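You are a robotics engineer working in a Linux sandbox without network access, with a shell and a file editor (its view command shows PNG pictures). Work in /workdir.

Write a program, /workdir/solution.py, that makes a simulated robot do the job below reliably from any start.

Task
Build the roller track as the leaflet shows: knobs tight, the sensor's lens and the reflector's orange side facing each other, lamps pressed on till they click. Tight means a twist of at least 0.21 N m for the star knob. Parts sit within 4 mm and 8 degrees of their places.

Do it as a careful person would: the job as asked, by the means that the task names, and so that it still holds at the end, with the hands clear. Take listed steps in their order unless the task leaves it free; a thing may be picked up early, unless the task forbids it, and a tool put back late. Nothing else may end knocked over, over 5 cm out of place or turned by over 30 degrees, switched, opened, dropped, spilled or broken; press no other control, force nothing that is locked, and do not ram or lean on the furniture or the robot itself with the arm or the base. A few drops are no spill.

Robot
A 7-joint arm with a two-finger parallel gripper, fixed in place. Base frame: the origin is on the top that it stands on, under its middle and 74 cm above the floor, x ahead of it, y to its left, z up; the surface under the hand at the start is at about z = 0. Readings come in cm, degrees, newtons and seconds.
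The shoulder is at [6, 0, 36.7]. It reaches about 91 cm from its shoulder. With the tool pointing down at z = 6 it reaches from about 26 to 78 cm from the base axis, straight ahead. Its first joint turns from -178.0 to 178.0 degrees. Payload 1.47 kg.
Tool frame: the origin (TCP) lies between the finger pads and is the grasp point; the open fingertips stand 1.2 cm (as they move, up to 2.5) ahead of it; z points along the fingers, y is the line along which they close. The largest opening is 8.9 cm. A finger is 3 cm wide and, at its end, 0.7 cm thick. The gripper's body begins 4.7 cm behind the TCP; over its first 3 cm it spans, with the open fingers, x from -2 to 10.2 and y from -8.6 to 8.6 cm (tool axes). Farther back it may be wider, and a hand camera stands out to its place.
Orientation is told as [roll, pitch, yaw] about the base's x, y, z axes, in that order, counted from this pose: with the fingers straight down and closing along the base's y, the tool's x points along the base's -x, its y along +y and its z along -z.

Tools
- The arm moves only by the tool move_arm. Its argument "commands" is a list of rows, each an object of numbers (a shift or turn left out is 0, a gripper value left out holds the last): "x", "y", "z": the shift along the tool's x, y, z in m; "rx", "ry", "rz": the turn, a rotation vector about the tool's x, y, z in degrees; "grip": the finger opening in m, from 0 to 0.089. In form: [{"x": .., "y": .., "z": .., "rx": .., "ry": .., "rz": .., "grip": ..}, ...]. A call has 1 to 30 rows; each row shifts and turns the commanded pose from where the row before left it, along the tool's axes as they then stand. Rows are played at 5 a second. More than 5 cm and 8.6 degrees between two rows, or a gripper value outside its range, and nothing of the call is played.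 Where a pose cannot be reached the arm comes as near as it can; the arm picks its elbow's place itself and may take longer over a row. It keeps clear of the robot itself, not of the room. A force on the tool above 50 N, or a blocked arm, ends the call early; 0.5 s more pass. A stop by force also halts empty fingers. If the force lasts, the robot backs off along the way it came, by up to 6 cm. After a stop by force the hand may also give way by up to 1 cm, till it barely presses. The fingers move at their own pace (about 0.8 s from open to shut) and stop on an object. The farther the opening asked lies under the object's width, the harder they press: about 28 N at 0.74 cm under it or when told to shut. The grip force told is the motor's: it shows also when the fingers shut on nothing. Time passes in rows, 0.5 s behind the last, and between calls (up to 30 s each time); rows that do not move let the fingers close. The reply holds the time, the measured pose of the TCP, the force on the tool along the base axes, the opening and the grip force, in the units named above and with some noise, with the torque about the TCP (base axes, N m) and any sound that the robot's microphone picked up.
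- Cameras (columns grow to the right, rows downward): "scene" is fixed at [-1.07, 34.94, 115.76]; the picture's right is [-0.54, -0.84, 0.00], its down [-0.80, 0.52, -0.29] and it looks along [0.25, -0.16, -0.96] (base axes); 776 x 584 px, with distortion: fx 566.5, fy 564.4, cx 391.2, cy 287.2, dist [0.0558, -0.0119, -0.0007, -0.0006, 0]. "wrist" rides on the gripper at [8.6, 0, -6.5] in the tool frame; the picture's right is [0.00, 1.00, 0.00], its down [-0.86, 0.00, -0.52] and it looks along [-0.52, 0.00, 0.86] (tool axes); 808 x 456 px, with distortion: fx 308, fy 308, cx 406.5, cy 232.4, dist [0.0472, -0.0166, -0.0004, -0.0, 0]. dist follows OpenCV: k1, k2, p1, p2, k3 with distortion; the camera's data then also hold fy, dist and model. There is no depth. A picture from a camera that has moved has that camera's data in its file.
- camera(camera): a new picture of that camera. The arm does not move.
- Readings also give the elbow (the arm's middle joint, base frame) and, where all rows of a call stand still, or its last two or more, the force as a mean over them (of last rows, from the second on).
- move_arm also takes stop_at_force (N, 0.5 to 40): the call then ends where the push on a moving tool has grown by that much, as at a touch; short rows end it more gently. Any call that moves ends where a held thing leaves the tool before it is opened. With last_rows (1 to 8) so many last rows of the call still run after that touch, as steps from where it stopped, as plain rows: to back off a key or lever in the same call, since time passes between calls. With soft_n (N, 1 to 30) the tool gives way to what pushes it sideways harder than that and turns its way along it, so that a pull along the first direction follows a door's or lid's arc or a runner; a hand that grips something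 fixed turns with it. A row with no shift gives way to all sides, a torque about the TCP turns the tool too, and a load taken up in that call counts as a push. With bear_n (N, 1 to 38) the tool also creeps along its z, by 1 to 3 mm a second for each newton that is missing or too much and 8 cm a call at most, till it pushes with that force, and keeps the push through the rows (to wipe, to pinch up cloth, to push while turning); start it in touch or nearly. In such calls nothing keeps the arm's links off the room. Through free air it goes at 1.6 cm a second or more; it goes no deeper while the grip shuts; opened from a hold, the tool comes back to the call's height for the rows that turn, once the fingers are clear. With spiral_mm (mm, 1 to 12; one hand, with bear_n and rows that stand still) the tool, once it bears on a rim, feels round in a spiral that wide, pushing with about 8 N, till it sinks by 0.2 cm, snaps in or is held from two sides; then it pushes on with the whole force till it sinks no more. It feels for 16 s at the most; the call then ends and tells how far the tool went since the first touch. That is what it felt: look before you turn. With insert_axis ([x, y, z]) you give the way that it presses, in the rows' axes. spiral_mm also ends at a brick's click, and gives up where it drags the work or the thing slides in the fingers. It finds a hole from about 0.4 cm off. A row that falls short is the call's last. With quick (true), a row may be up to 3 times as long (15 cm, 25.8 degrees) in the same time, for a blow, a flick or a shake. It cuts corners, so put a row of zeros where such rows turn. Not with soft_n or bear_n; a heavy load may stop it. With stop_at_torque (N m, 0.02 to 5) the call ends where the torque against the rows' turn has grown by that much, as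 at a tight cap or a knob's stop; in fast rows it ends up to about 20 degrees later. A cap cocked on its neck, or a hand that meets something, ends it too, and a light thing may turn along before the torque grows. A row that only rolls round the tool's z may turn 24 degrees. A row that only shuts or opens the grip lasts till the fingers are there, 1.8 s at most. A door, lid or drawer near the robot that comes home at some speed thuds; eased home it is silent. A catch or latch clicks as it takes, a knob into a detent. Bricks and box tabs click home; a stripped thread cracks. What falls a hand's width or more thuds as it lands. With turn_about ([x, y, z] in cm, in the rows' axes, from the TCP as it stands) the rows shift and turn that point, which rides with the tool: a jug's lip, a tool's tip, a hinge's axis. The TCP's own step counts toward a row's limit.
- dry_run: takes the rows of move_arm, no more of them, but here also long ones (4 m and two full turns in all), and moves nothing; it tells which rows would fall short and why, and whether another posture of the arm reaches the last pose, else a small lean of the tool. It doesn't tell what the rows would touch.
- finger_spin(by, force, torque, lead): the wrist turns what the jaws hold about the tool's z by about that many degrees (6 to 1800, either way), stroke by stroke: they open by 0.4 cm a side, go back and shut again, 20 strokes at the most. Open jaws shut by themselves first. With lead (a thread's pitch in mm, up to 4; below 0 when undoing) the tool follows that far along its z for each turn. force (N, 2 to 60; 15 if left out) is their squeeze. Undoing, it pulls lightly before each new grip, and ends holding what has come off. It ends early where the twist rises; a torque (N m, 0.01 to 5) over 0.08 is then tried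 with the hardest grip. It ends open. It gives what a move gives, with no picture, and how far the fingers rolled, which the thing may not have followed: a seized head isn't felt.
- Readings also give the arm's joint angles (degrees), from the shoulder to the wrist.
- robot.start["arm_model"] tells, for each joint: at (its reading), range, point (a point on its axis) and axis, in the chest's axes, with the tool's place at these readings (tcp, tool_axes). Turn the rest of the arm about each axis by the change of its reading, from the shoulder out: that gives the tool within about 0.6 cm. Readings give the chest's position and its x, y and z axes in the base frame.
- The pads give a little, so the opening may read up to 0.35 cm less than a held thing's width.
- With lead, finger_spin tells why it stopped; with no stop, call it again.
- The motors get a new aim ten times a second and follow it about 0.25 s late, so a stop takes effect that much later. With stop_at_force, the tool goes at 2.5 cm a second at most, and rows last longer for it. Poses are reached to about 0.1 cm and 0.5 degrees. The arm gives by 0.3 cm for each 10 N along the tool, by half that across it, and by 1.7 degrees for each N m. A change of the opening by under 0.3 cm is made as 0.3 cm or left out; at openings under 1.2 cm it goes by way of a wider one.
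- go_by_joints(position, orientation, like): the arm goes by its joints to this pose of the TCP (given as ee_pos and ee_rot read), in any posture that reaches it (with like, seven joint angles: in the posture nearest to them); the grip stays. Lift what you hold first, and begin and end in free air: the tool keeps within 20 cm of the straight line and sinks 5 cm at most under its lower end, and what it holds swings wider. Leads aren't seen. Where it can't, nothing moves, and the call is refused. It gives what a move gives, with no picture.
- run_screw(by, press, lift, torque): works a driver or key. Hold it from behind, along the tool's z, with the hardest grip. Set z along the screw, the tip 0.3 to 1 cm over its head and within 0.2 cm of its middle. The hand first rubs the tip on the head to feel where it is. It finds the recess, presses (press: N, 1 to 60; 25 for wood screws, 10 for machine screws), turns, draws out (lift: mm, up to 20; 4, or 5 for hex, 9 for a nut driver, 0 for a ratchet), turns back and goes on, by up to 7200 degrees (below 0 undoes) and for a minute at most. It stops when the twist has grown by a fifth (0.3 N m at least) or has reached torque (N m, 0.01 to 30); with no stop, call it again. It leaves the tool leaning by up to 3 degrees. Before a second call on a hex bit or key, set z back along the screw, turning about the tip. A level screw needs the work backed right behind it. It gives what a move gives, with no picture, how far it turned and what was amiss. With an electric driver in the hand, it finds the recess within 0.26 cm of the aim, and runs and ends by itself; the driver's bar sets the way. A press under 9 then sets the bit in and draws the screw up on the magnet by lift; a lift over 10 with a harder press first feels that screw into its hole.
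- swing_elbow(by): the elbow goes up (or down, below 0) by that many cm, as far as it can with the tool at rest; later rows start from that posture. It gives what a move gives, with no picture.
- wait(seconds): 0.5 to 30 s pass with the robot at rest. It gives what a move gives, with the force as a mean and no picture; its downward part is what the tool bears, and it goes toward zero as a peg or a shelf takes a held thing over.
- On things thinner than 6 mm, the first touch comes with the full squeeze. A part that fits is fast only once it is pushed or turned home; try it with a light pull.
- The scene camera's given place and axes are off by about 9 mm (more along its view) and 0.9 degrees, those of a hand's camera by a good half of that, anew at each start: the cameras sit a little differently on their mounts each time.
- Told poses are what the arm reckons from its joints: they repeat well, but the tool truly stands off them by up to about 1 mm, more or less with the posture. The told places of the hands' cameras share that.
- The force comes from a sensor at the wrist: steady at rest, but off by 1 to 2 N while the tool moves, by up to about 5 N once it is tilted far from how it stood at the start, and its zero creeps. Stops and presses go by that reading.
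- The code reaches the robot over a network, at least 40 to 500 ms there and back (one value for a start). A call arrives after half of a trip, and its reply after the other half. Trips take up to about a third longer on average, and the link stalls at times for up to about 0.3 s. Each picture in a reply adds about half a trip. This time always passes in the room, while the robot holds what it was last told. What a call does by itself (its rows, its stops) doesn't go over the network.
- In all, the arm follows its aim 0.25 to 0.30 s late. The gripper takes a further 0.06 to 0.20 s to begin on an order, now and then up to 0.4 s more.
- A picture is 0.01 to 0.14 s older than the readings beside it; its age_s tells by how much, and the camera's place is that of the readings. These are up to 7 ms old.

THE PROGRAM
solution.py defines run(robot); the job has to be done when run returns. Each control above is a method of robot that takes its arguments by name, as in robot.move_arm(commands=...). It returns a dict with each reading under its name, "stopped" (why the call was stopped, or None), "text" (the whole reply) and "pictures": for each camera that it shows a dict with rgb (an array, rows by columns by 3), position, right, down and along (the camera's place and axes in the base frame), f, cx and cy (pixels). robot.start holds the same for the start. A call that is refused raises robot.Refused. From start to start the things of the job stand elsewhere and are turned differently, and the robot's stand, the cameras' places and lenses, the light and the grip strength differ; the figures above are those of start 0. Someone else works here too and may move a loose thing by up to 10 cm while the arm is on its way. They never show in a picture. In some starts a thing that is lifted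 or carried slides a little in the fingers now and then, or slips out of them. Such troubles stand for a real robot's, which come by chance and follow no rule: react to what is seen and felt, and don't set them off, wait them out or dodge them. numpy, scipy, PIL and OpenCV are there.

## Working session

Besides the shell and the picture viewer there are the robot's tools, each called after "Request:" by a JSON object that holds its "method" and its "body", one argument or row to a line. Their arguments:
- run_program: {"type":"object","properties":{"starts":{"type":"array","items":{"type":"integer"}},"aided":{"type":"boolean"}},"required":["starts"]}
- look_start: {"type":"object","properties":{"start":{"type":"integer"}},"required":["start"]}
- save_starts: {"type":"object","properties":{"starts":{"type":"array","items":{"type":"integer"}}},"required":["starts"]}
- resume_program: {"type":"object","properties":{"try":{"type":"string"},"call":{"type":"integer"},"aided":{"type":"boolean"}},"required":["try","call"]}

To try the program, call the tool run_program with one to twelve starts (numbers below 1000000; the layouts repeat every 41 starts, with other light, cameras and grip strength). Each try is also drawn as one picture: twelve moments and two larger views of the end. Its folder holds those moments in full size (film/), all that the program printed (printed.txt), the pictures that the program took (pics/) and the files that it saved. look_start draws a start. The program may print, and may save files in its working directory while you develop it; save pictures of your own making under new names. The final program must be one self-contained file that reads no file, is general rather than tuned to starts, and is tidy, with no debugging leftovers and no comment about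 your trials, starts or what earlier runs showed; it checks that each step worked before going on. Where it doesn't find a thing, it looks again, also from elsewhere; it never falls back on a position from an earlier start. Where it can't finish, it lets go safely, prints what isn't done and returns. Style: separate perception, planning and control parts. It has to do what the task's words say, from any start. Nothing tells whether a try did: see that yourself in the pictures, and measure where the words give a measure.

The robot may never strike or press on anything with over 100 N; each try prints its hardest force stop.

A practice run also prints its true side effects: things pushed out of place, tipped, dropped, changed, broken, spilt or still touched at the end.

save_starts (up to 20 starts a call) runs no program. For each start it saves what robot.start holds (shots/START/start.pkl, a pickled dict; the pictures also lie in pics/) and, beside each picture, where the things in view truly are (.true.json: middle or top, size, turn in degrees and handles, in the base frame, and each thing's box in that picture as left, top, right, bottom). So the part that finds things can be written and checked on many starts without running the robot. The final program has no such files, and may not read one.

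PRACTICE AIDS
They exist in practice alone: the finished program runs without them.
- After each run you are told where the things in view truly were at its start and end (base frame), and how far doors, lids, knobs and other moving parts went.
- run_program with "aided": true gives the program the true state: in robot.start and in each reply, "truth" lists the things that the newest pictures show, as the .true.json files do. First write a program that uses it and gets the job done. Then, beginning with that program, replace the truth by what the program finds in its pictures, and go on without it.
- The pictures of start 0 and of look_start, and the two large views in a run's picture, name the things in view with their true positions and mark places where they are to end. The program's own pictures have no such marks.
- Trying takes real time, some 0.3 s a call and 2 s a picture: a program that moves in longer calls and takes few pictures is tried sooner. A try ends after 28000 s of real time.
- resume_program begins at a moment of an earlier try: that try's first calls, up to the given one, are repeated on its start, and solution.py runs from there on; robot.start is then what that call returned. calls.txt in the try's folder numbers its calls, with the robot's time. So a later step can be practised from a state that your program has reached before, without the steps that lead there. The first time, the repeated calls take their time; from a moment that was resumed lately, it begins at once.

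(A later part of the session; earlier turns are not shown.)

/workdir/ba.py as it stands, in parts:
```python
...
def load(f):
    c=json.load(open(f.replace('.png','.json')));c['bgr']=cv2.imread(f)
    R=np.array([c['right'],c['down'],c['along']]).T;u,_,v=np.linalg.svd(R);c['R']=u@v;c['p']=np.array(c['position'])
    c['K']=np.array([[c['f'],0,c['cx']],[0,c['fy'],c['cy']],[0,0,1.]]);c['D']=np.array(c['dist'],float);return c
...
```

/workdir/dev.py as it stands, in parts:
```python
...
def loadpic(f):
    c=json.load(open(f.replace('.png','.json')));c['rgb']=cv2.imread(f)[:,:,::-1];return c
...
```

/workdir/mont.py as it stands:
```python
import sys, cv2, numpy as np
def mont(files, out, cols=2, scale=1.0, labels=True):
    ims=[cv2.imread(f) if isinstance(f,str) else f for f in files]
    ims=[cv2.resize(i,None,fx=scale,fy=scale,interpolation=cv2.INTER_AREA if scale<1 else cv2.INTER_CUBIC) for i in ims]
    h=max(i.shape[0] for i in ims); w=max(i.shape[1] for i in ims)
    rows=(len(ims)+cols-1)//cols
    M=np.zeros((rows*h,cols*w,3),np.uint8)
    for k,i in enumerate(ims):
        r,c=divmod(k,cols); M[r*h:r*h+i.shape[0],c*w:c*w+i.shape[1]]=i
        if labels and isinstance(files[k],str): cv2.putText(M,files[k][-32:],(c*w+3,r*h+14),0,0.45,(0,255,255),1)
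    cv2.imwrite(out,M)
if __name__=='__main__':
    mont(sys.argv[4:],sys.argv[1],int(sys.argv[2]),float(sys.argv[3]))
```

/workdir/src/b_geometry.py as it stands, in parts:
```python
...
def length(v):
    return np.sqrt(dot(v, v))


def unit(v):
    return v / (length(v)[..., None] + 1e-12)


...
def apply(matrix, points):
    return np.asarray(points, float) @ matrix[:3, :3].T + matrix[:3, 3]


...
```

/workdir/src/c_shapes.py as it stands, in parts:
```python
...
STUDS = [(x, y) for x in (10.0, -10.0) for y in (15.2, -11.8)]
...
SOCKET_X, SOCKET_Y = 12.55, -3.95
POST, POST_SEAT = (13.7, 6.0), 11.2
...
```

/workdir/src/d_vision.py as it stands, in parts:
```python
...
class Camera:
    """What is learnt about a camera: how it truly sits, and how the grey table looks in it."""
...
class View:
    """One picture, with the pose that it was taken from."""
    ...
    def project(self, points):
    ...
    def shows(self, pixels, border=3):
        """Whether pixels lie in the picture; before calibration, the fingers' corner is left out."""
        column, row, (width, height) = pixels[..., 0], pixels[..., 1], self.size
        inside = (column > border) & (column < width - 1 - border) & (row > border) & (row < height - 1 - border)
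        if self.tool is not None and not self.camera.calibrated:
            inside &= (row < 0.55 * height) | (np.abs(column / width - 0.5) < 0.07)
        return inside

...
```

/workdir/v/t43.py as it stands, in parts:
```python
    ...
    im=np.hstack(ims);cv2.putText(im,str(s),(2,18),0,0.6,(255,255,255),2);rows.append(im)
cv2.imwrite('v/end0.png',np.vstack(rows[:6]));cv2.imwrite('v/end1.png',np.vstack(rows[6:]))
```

View /workdir/runs/048_start222/film.png

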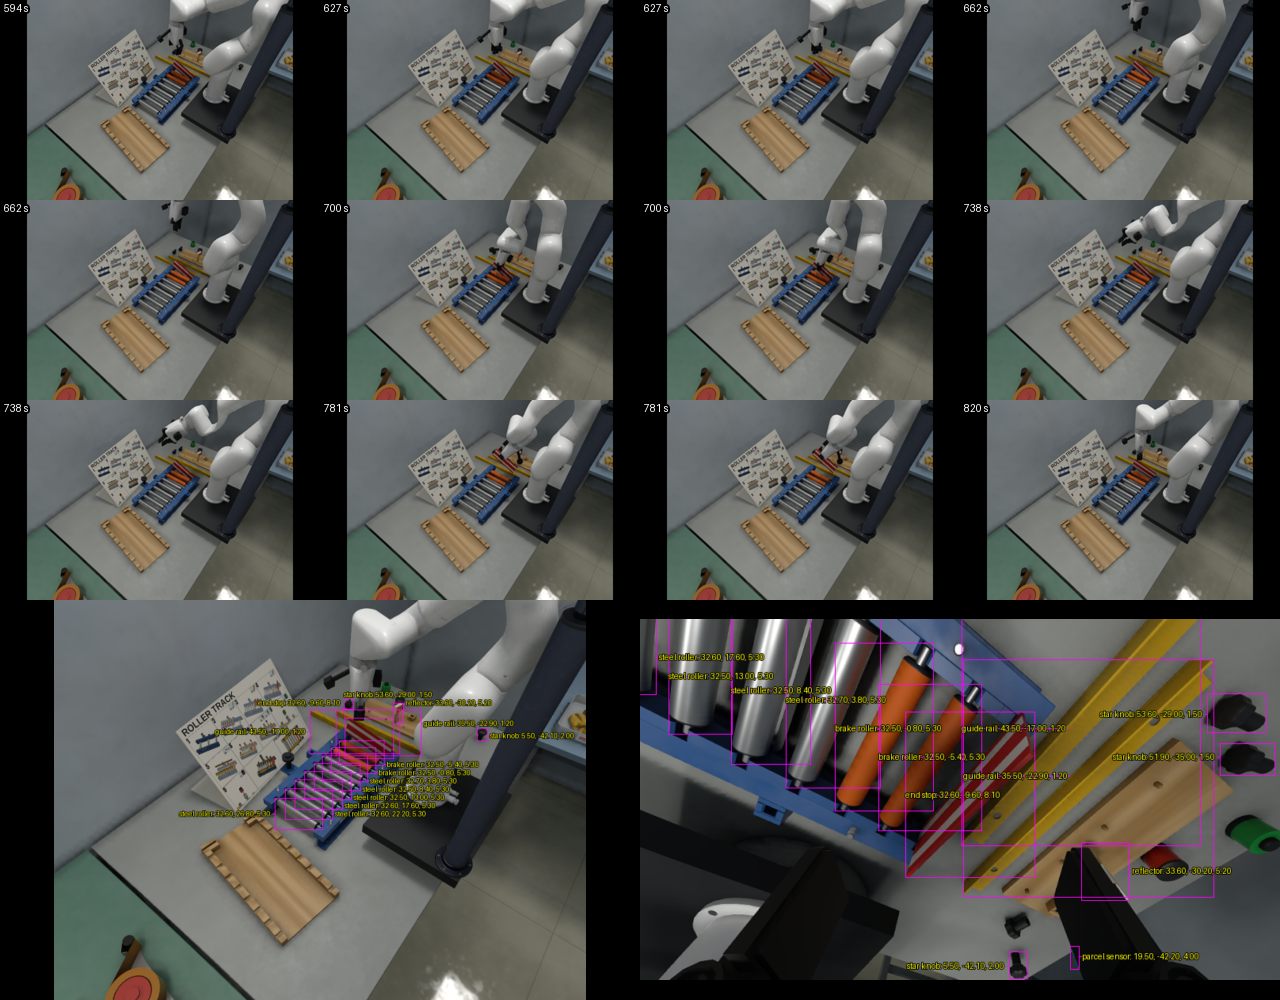

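```bash
cd /workdir && cmp solution.py runs/044_start205/solution.py && echo same_as_tested; ls shots | tr '\n' ' '; ls data | tr '\n' ' '; python - <<'E'
import json,glob,os
for s in (205,207,210,212,214,217,219,225,228,231,233):
    l=s%41
    out=None
    for f in glob.glob(f'shots/{l}/pics/*.true.json')+glob.glob(f'shots/{l}/*.true.json'):
        t=json.load(open(f))
        t=t if isinstance(t,list) else t.get('things',t)
        names=[(x.get('name'),x.get('centre'),x.get('turn',x.get('yaw'))) for x in t if 'frame' in str(x.get('name')) or 'track' in str(x.get('name'))]
        if names: out=names
    print(s,l,out, len(glob.glob(f'runs/044_start{s}/pics/*_wrist.png')))
E
grep -h "END frame" runs/*_start*/log.txt -H | tail -50; grep -n "^def \|^class " solution.py | grep -i "frame"
```

```text
same_as_tested
0 1 10 11 12 13 14 15 16 17 18 19 2 20 21 22 23 24 25 26 27 28 29 3 4 5 6 7 8 9 s0.pkl s1.pkl s10.pkl s11.pkl s12.pkl s13.pkl s14.pkl s15.pkl s16.pkl s17.pkl s18.pkl s19.pkl s2.pkl s20.pkl s21.pkl s22.pkl s23.pkl s24.pkl s25.pkl s26.pkl s27.pkl s28.pkl s29.pkl s3.pkl s4.pkl s5.pkl s6.pkl s7.pkl s8.pkl s9.pkl 205 0 None 167
207 2 None 167
210 5 None 179
212 7 None 156
214 9 None 165
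217 12 None 199
219 14 None 174
225 20 None 165
228 23 None 201
231 26 None 173
233 28 None 161
runs/033_start27/log.txt:  1959 #673  END frame [32.53  9.07  0.  ] 0.13
runs/033_start5/log.txt:  2792 #848  END frame [32.43 14.06  0.01] 0.15
runs/034_start10/log.txt:  2782 #1108 END frame [32.5   8.99  0.01] 0.01
runs/034_start11/log.txt:  2316 #840  END frame [32.54  9.03  0.  ] 0.03
runs/034_start13/log.txt:  1772 #659  END frame [32.49  9.04  0.  ] 0.06
runs/034_start14/log.txt:  2732 #1152 END frame [32.53  9.05  0.  ] 0.06
runs/034_start15/log.txt:  2772 #1034 END frame [32.55 19.1   0.01] 0.02
runs/034_start17/log.txt:  2752 #1100 END frame [32.51  9.03  0.  ] 0.09
runs/034_start18/log.txt:  2349 #845  END frame [32.53  8.98  0.01] 0.03
runs/034_start8/log.txt:  2070 #871  END frame [32.53 19.01  0.01] 0.04
runs/036_start46/log.txt:  1886 #616  END frame [32.52 14.05  0.  ] 0.09
runs/036_start55/log.txt:  1875 #651  END frame [32.52  8.95  0.  ] 0.02
runs/036_start57/log.txt:  1711 #584  END frame [32.55  9.02  0.01] 0.04
runs/036_start60/log.txt:  1998 #646  END frame [32.51  9.02  0.  ] 0.04
runs/036_start61/log.txt:  1775 #626  END frame [32.49  4.01 -0.01] 0.08
runs/036_start62/log.txt:  1770 #621  END frame [32.49 14.03  0.  ] 0.05
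runs/036_start64/log.txt:  1932 #694  END frame [32.51  4.04  0.01] 0.03
runs/036_start66/log.txt:  2146 #724  END frame [32.51 14.    0.  ] 0.0
runs/036_start67/log.txt:  1828 #644  END frame [32.52 14.02  0.01] 0.05
runs/036_start69/log.txt:  1924 #635  END frame [32.48  9.08 -0.  ] 0.15
runs/036_start70/log.txt:  1856 #601  END frame [32.46 19.02  0.  ] 0.01
runs/037_start100/log.txt:  2300 #801  END frame [32.55  9.06  0.  ] 0.04
runs/037_start104/log.txt:  2673 #906  END frame [32.57  4.03  0.01] 0.05
runs/037_start83/log.txt:  2808 #935  END frame [32.53  8.99  0.01] -0.07
runs/037_start84/log.txt:  1449 #671  END frame [32.41  8.98 -0.01] -0.02
runs/037_start86/log.txt:  2202 #888  END frame [ 29.32 -16.61   0.  ] -44.98
runs/037_start88/log.txt:  2034 #720  END frame [32.43 13.97 -0.  ] -0.01
runs/037_start90/log.txt:  2004 #719  END frame [32.56 18.96  0.  ] -0.07
runs/037_start92/log.txt:  2821 #1033 END frame [32.57  9.08  0.  ] 0.09
runs/037_start94/log.txt:  2332 #751  END frame [32.42 14.01 -0.  ] 0.05
runs/037_start95/log.txt:  2358 #900  END frame [32.54  8.97  0.01] 0.04
runs/037_start97/log.txt:  2083 #647  END frame [32.55 19.    0.  ] 0.01
runs/037_start99/log.txt:  2116 #664  END frame [32.48  9.09  0.  ] 0.03
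runs/038_start123/log.txt:  1618 #622  END frame [32.49 13.97 -0.01] 0.04
runs/038_start125/log.txt:  1512 #656  END frame [32.46  8.99 -0.01] 0.01
runs/038_start127/log.txt:  1533 #810  END frame [ 29.3  -16.62  -0.  ] -44.97
runs/038_start128/log.txt:  1659 #727  END frame [32.41 14.06  0.01] 0.09
runs/038_start131/log.txt:  1526 #551  END frame [32.41 18.96  0.  ] 0.03
runs/038_start135/log.txt:  1376 #656  END frame [32.41 14.07 -0.  ] 0.16
runs/038_start139/log.txt:   612 #326  END frame [32.61  9.    0.01] -0.04
runs/038_start144/log.txt:   586 #317  END frame [32.52 14.02  0.01] 0.02
runs/040_start127/log.txt:   902 #87   END frame [ 29.3  -16.62  -0.  ] -44.97
runs/041_start127/log.txt:  1003 #118  END frame [ 29.3  -16.62  -0.  ] -44.97
runs/043_start71/log.txt:  1239 #645  END frame [32.47  8.96 -0.  ] -0.02
runs/043_start73/log.txt:  1417 #598  END frame [32.54  9.03  0.  ] 0.03
runs/043_start75/log.txt:  1304 #590  END frame [32.57 14.02  0.  ] 0.1
runs/043_start78/log.txt:   880 #392  END frame [32.49  9.01  0.01] 0.09
runs/046_start222/log.txt:   695 #53   END frame [32.48 11.21 -0.  ] 0.07
runs/047_start222/log.txt:   933 #141  END frame [32.5   8.95  0.  ] 0.08
runs/048_start222/log.txt:   820 #113  END frame [32.5   8.95  0.  ] 0.08
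311:def frame_shape():
749:def calibrate(frame, views, camera, reaches=(22, 16, 11, 8, 5, 4, 3, 2, 2)):
828:def spot_frame(views):
855:def find_leaflet(frame, views):
1232:def misfit(step, place, frame):
1242:def sits(step, place, frame):
1746:def survey_postures(frame, turn=0):
1757:def calibration_postures(frame):
```

```bash
cd /workdir && cat > v/t44.py <<'E'
from dev import *
import glob
rows=[]
for s in (205,207,210,212,214,217,219,225,228,231,233):
    F=np.array(pickle.load(open(f'data/s{s%41}.pkl','rb'))['frame'])
    fs=sorted(glob.glob(f'runs/044_start{s}/pics/*_wrist.png'),key=lambda n:int(os.path.basename(n).split('_')[0]))[-5:]
    V=[View(loadpic(f),Camera()) for f in fs]
    def crop(v,P,r,out=150):
        u=v.project(P);R=r*v.focal[0]/length(P-v.eye);up=v.project(P+Z)-u;a=np.degrees(np.arctan2(up[0],-up[1]))
        M=cv2.getRotationMatrix2D(tuple(map(float,u)),a,out/2/R);M[:,2]+=out/2-u
        return cv2.convertScaleAbs(cv2.warpAffine(np.ascontiguousarray(v.rgb[:,:,::-1]),M,(out,out),flags=cv2.INTER_CUBIC),alpha=1.5)
    def side(P,n=1):
        ok=[v for v in V if v.shows(v.project(P),35) and v.project(P)[1]<330] or V
        return sorted(ok,key=lambda v:unit(v.eye-P)[2]+length(v.eye-P)/200)[:n]
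    L=apply(F,(*POST,14.5));ims=[crop(v,L,6) for v in (side(L,2)*2)[:2]]
    for st in STUDS:
        P=apply(F,(*st,8.2));ims.append(crop(side(P)[0],P,4))
    for x in(-1,1):
        P=apply(F,(x*SOCKET_X,SOCKET_Y,10));ok=[v for v in V if v.shows(v.project(P),20)] or V;ims.append(crop(max(ok,key=lambda v:unit(v.eye-P)@F[:3,0]*-x),P,4))
    im=np.hstack(ims);cv2.putText(im,str(s),(2,18),0,0.6,(255,255,255),2);rows.append(im)
cv2.imwrite('v/end0.png',np.vstack(rows[:6]));cv2.imwrite('v/end1.png',np.vstack(rows[6:]))
E
PYTHONPATH=. timeout 90 python v/t44.py
```

```text
Traceback (most recent call last):
  File "/workdir/v/t44.py", line 1, in <module>
    from dev import *
  File "/workdir/dev.py", line 4, in <module>
    exec(compile(open(_f).read(),_f,'exec'),globals())
    ~~~~^^^^^^^^^^^^^^^^^^^^^^^^^^^^^^^^^^^^^^^^^^^^^^
  File "/workdir/src/a_head.py", line 13, in <module>
    import cv2
ModuleNotFoundError: No module named 'cv2'
```

View /workdir/v/end0.png

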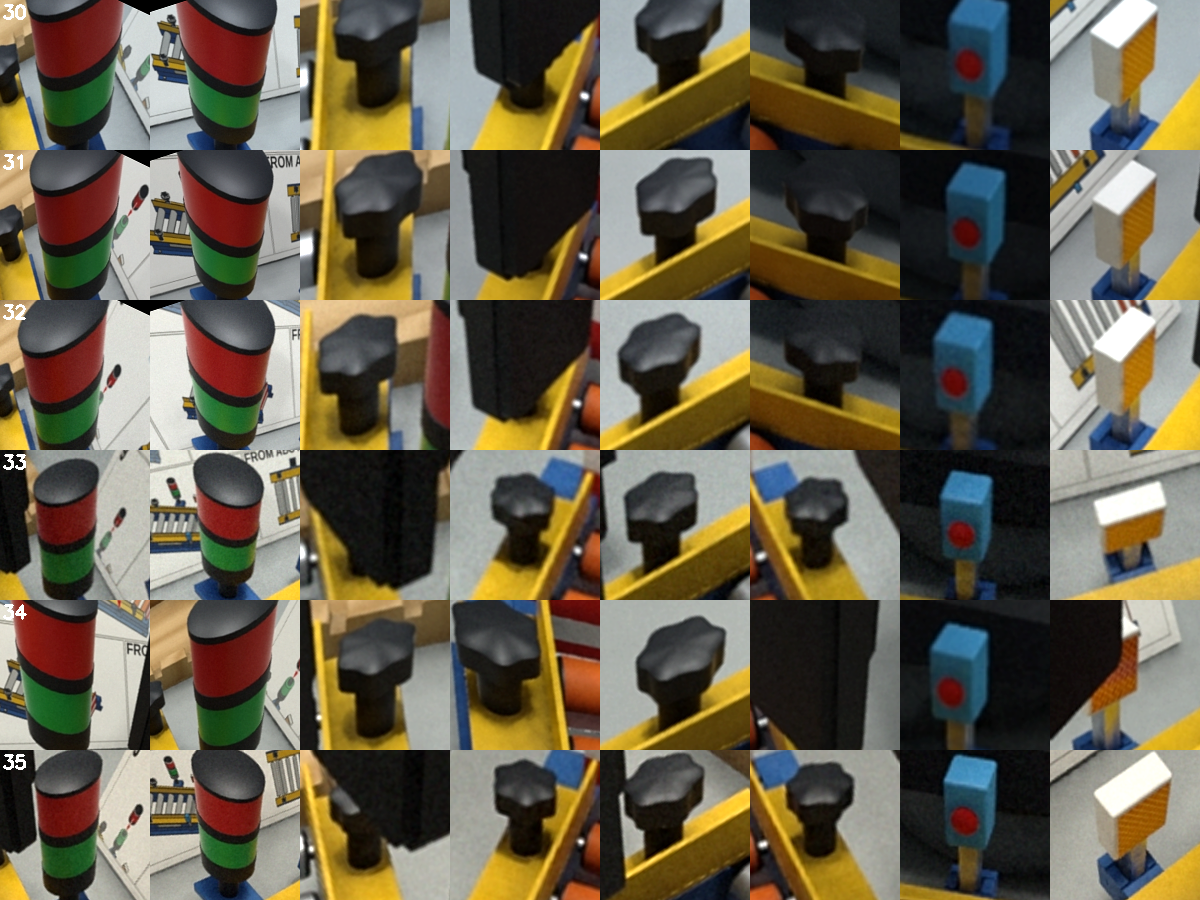

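View /workdir/v/end1.png

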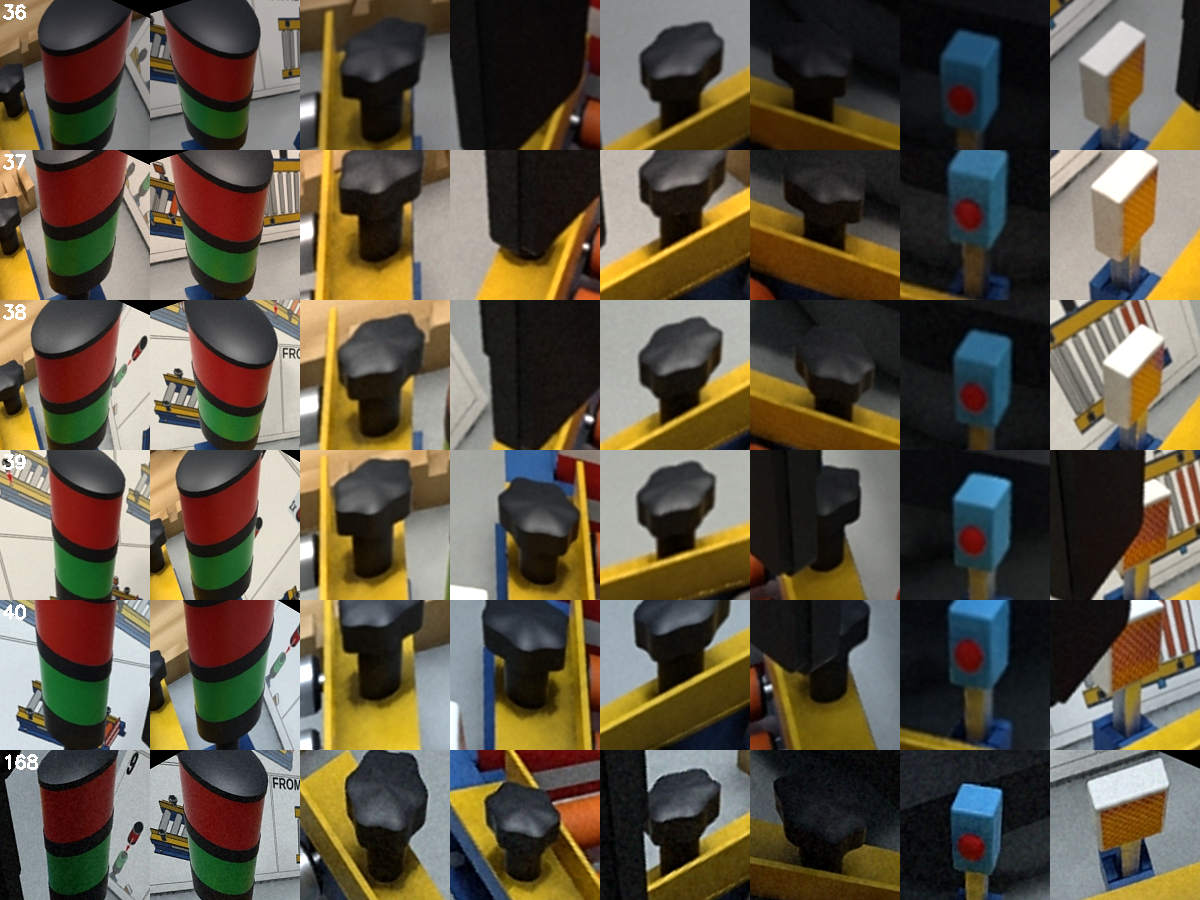

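```bash
cd /workdir && sed -i "1i import sys; sys.path.insert(0,'/workdir')" v/t44.py && sed -i "s#v/end0.png#v/end44a.png#; s#v/end1.png#v/end44b.png#" v/t44.py && timeout 90 python v/t44.py; ls -la v/end44*
```

```text
-rw-r--r-- 1 agent agent 1674611 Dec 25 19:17 v/end44a.png
-rw-r--r-- 1 agent agent 1441690 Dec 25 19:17 v/end44b.png
```

View /workdir/v/end44a.png

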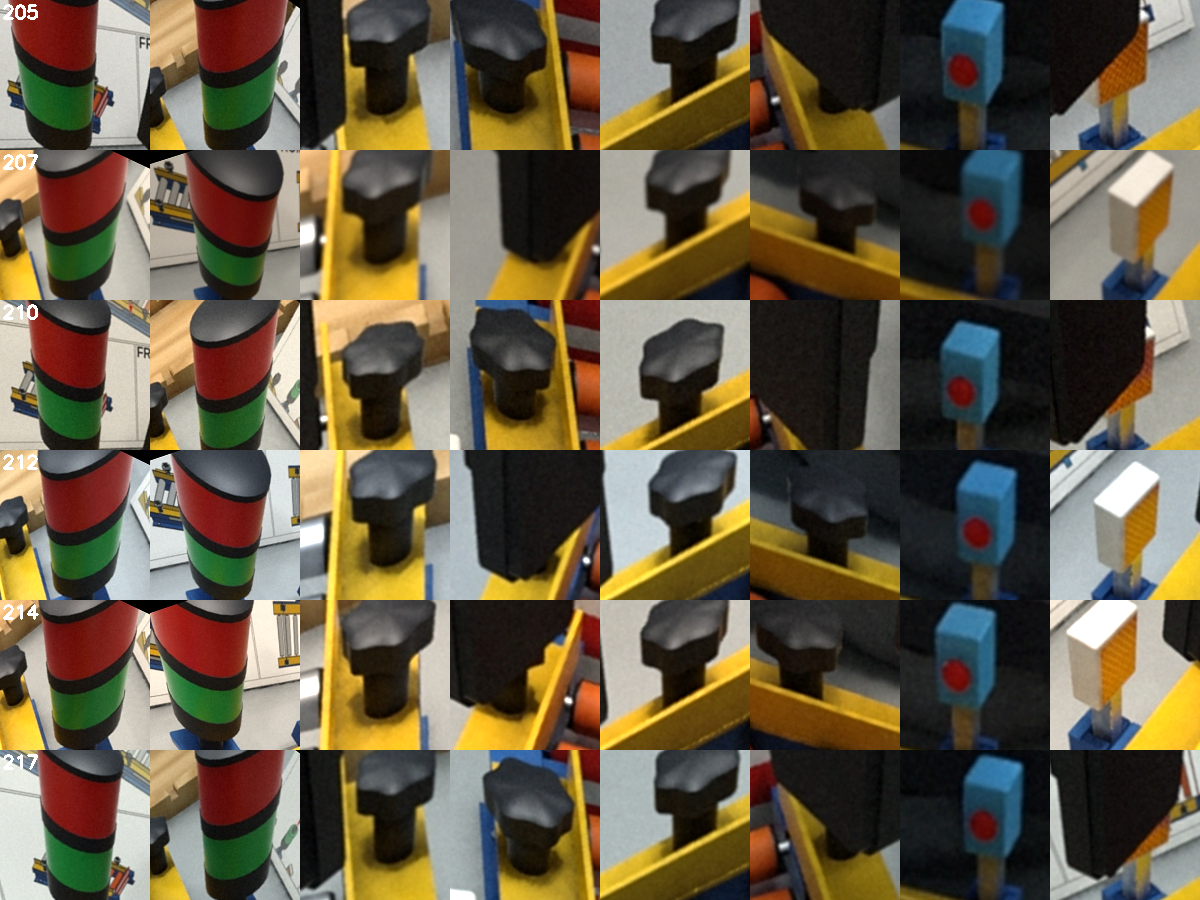

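View /workdir/v/end44b.png

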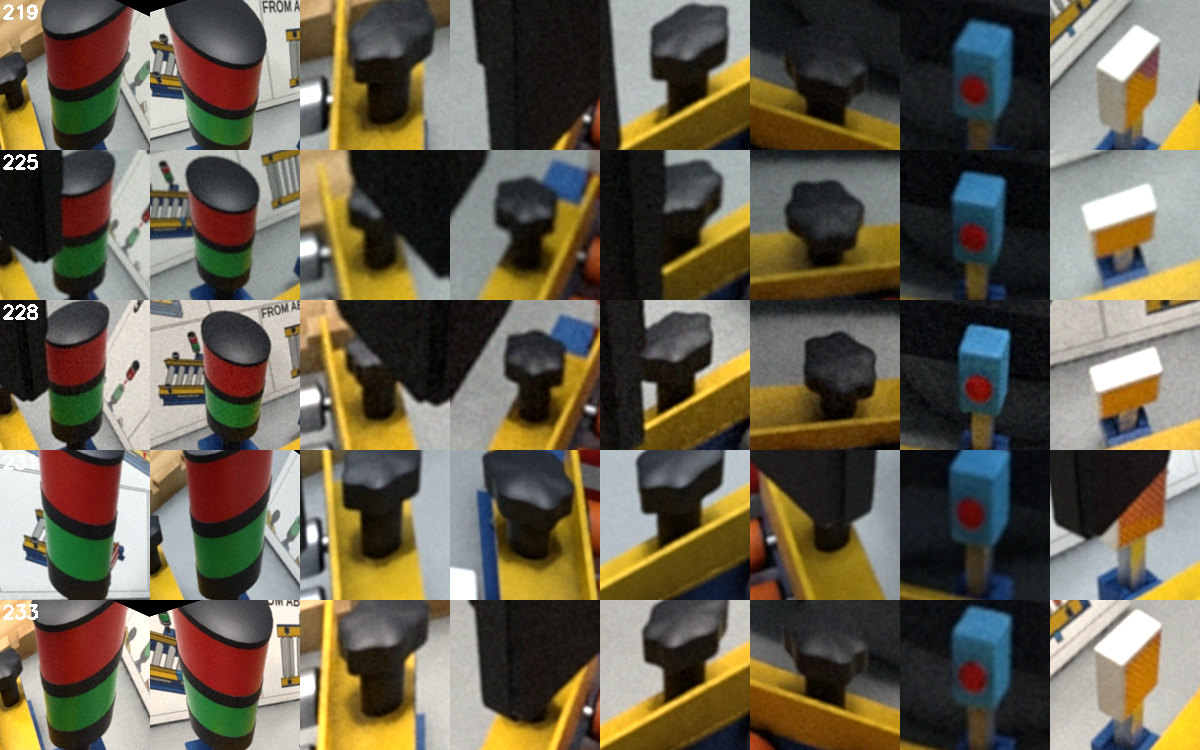

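```bash
cd /workdir && cmp solution.py runs/044_start222/solution.py && echo "identical to the version tried" && python -m py_compile solution.py && grep -nE "open\(|pickle|truth|imwrite|imread|base64" solution.py; grep -n "^def run" solution.py; tail -3 runs/044_start222/printed.txt
```

```text
identical to the version tried
1649:    def way_into_the_open(self, tool, opening, load):
2350:        for tool in room.way_into_the_open(arm.aim, arm.opening, load):
2766:def run(robot):
Looking again: the end stop is not seen in its place.
Looking again: the end stop is not seen in its place.
Not done: end stop, far guide rail, near guide rail, star knob 1, star knob 2, star knob 3, star knob 4, reflector, sensor, green lamp, red lamp.
```

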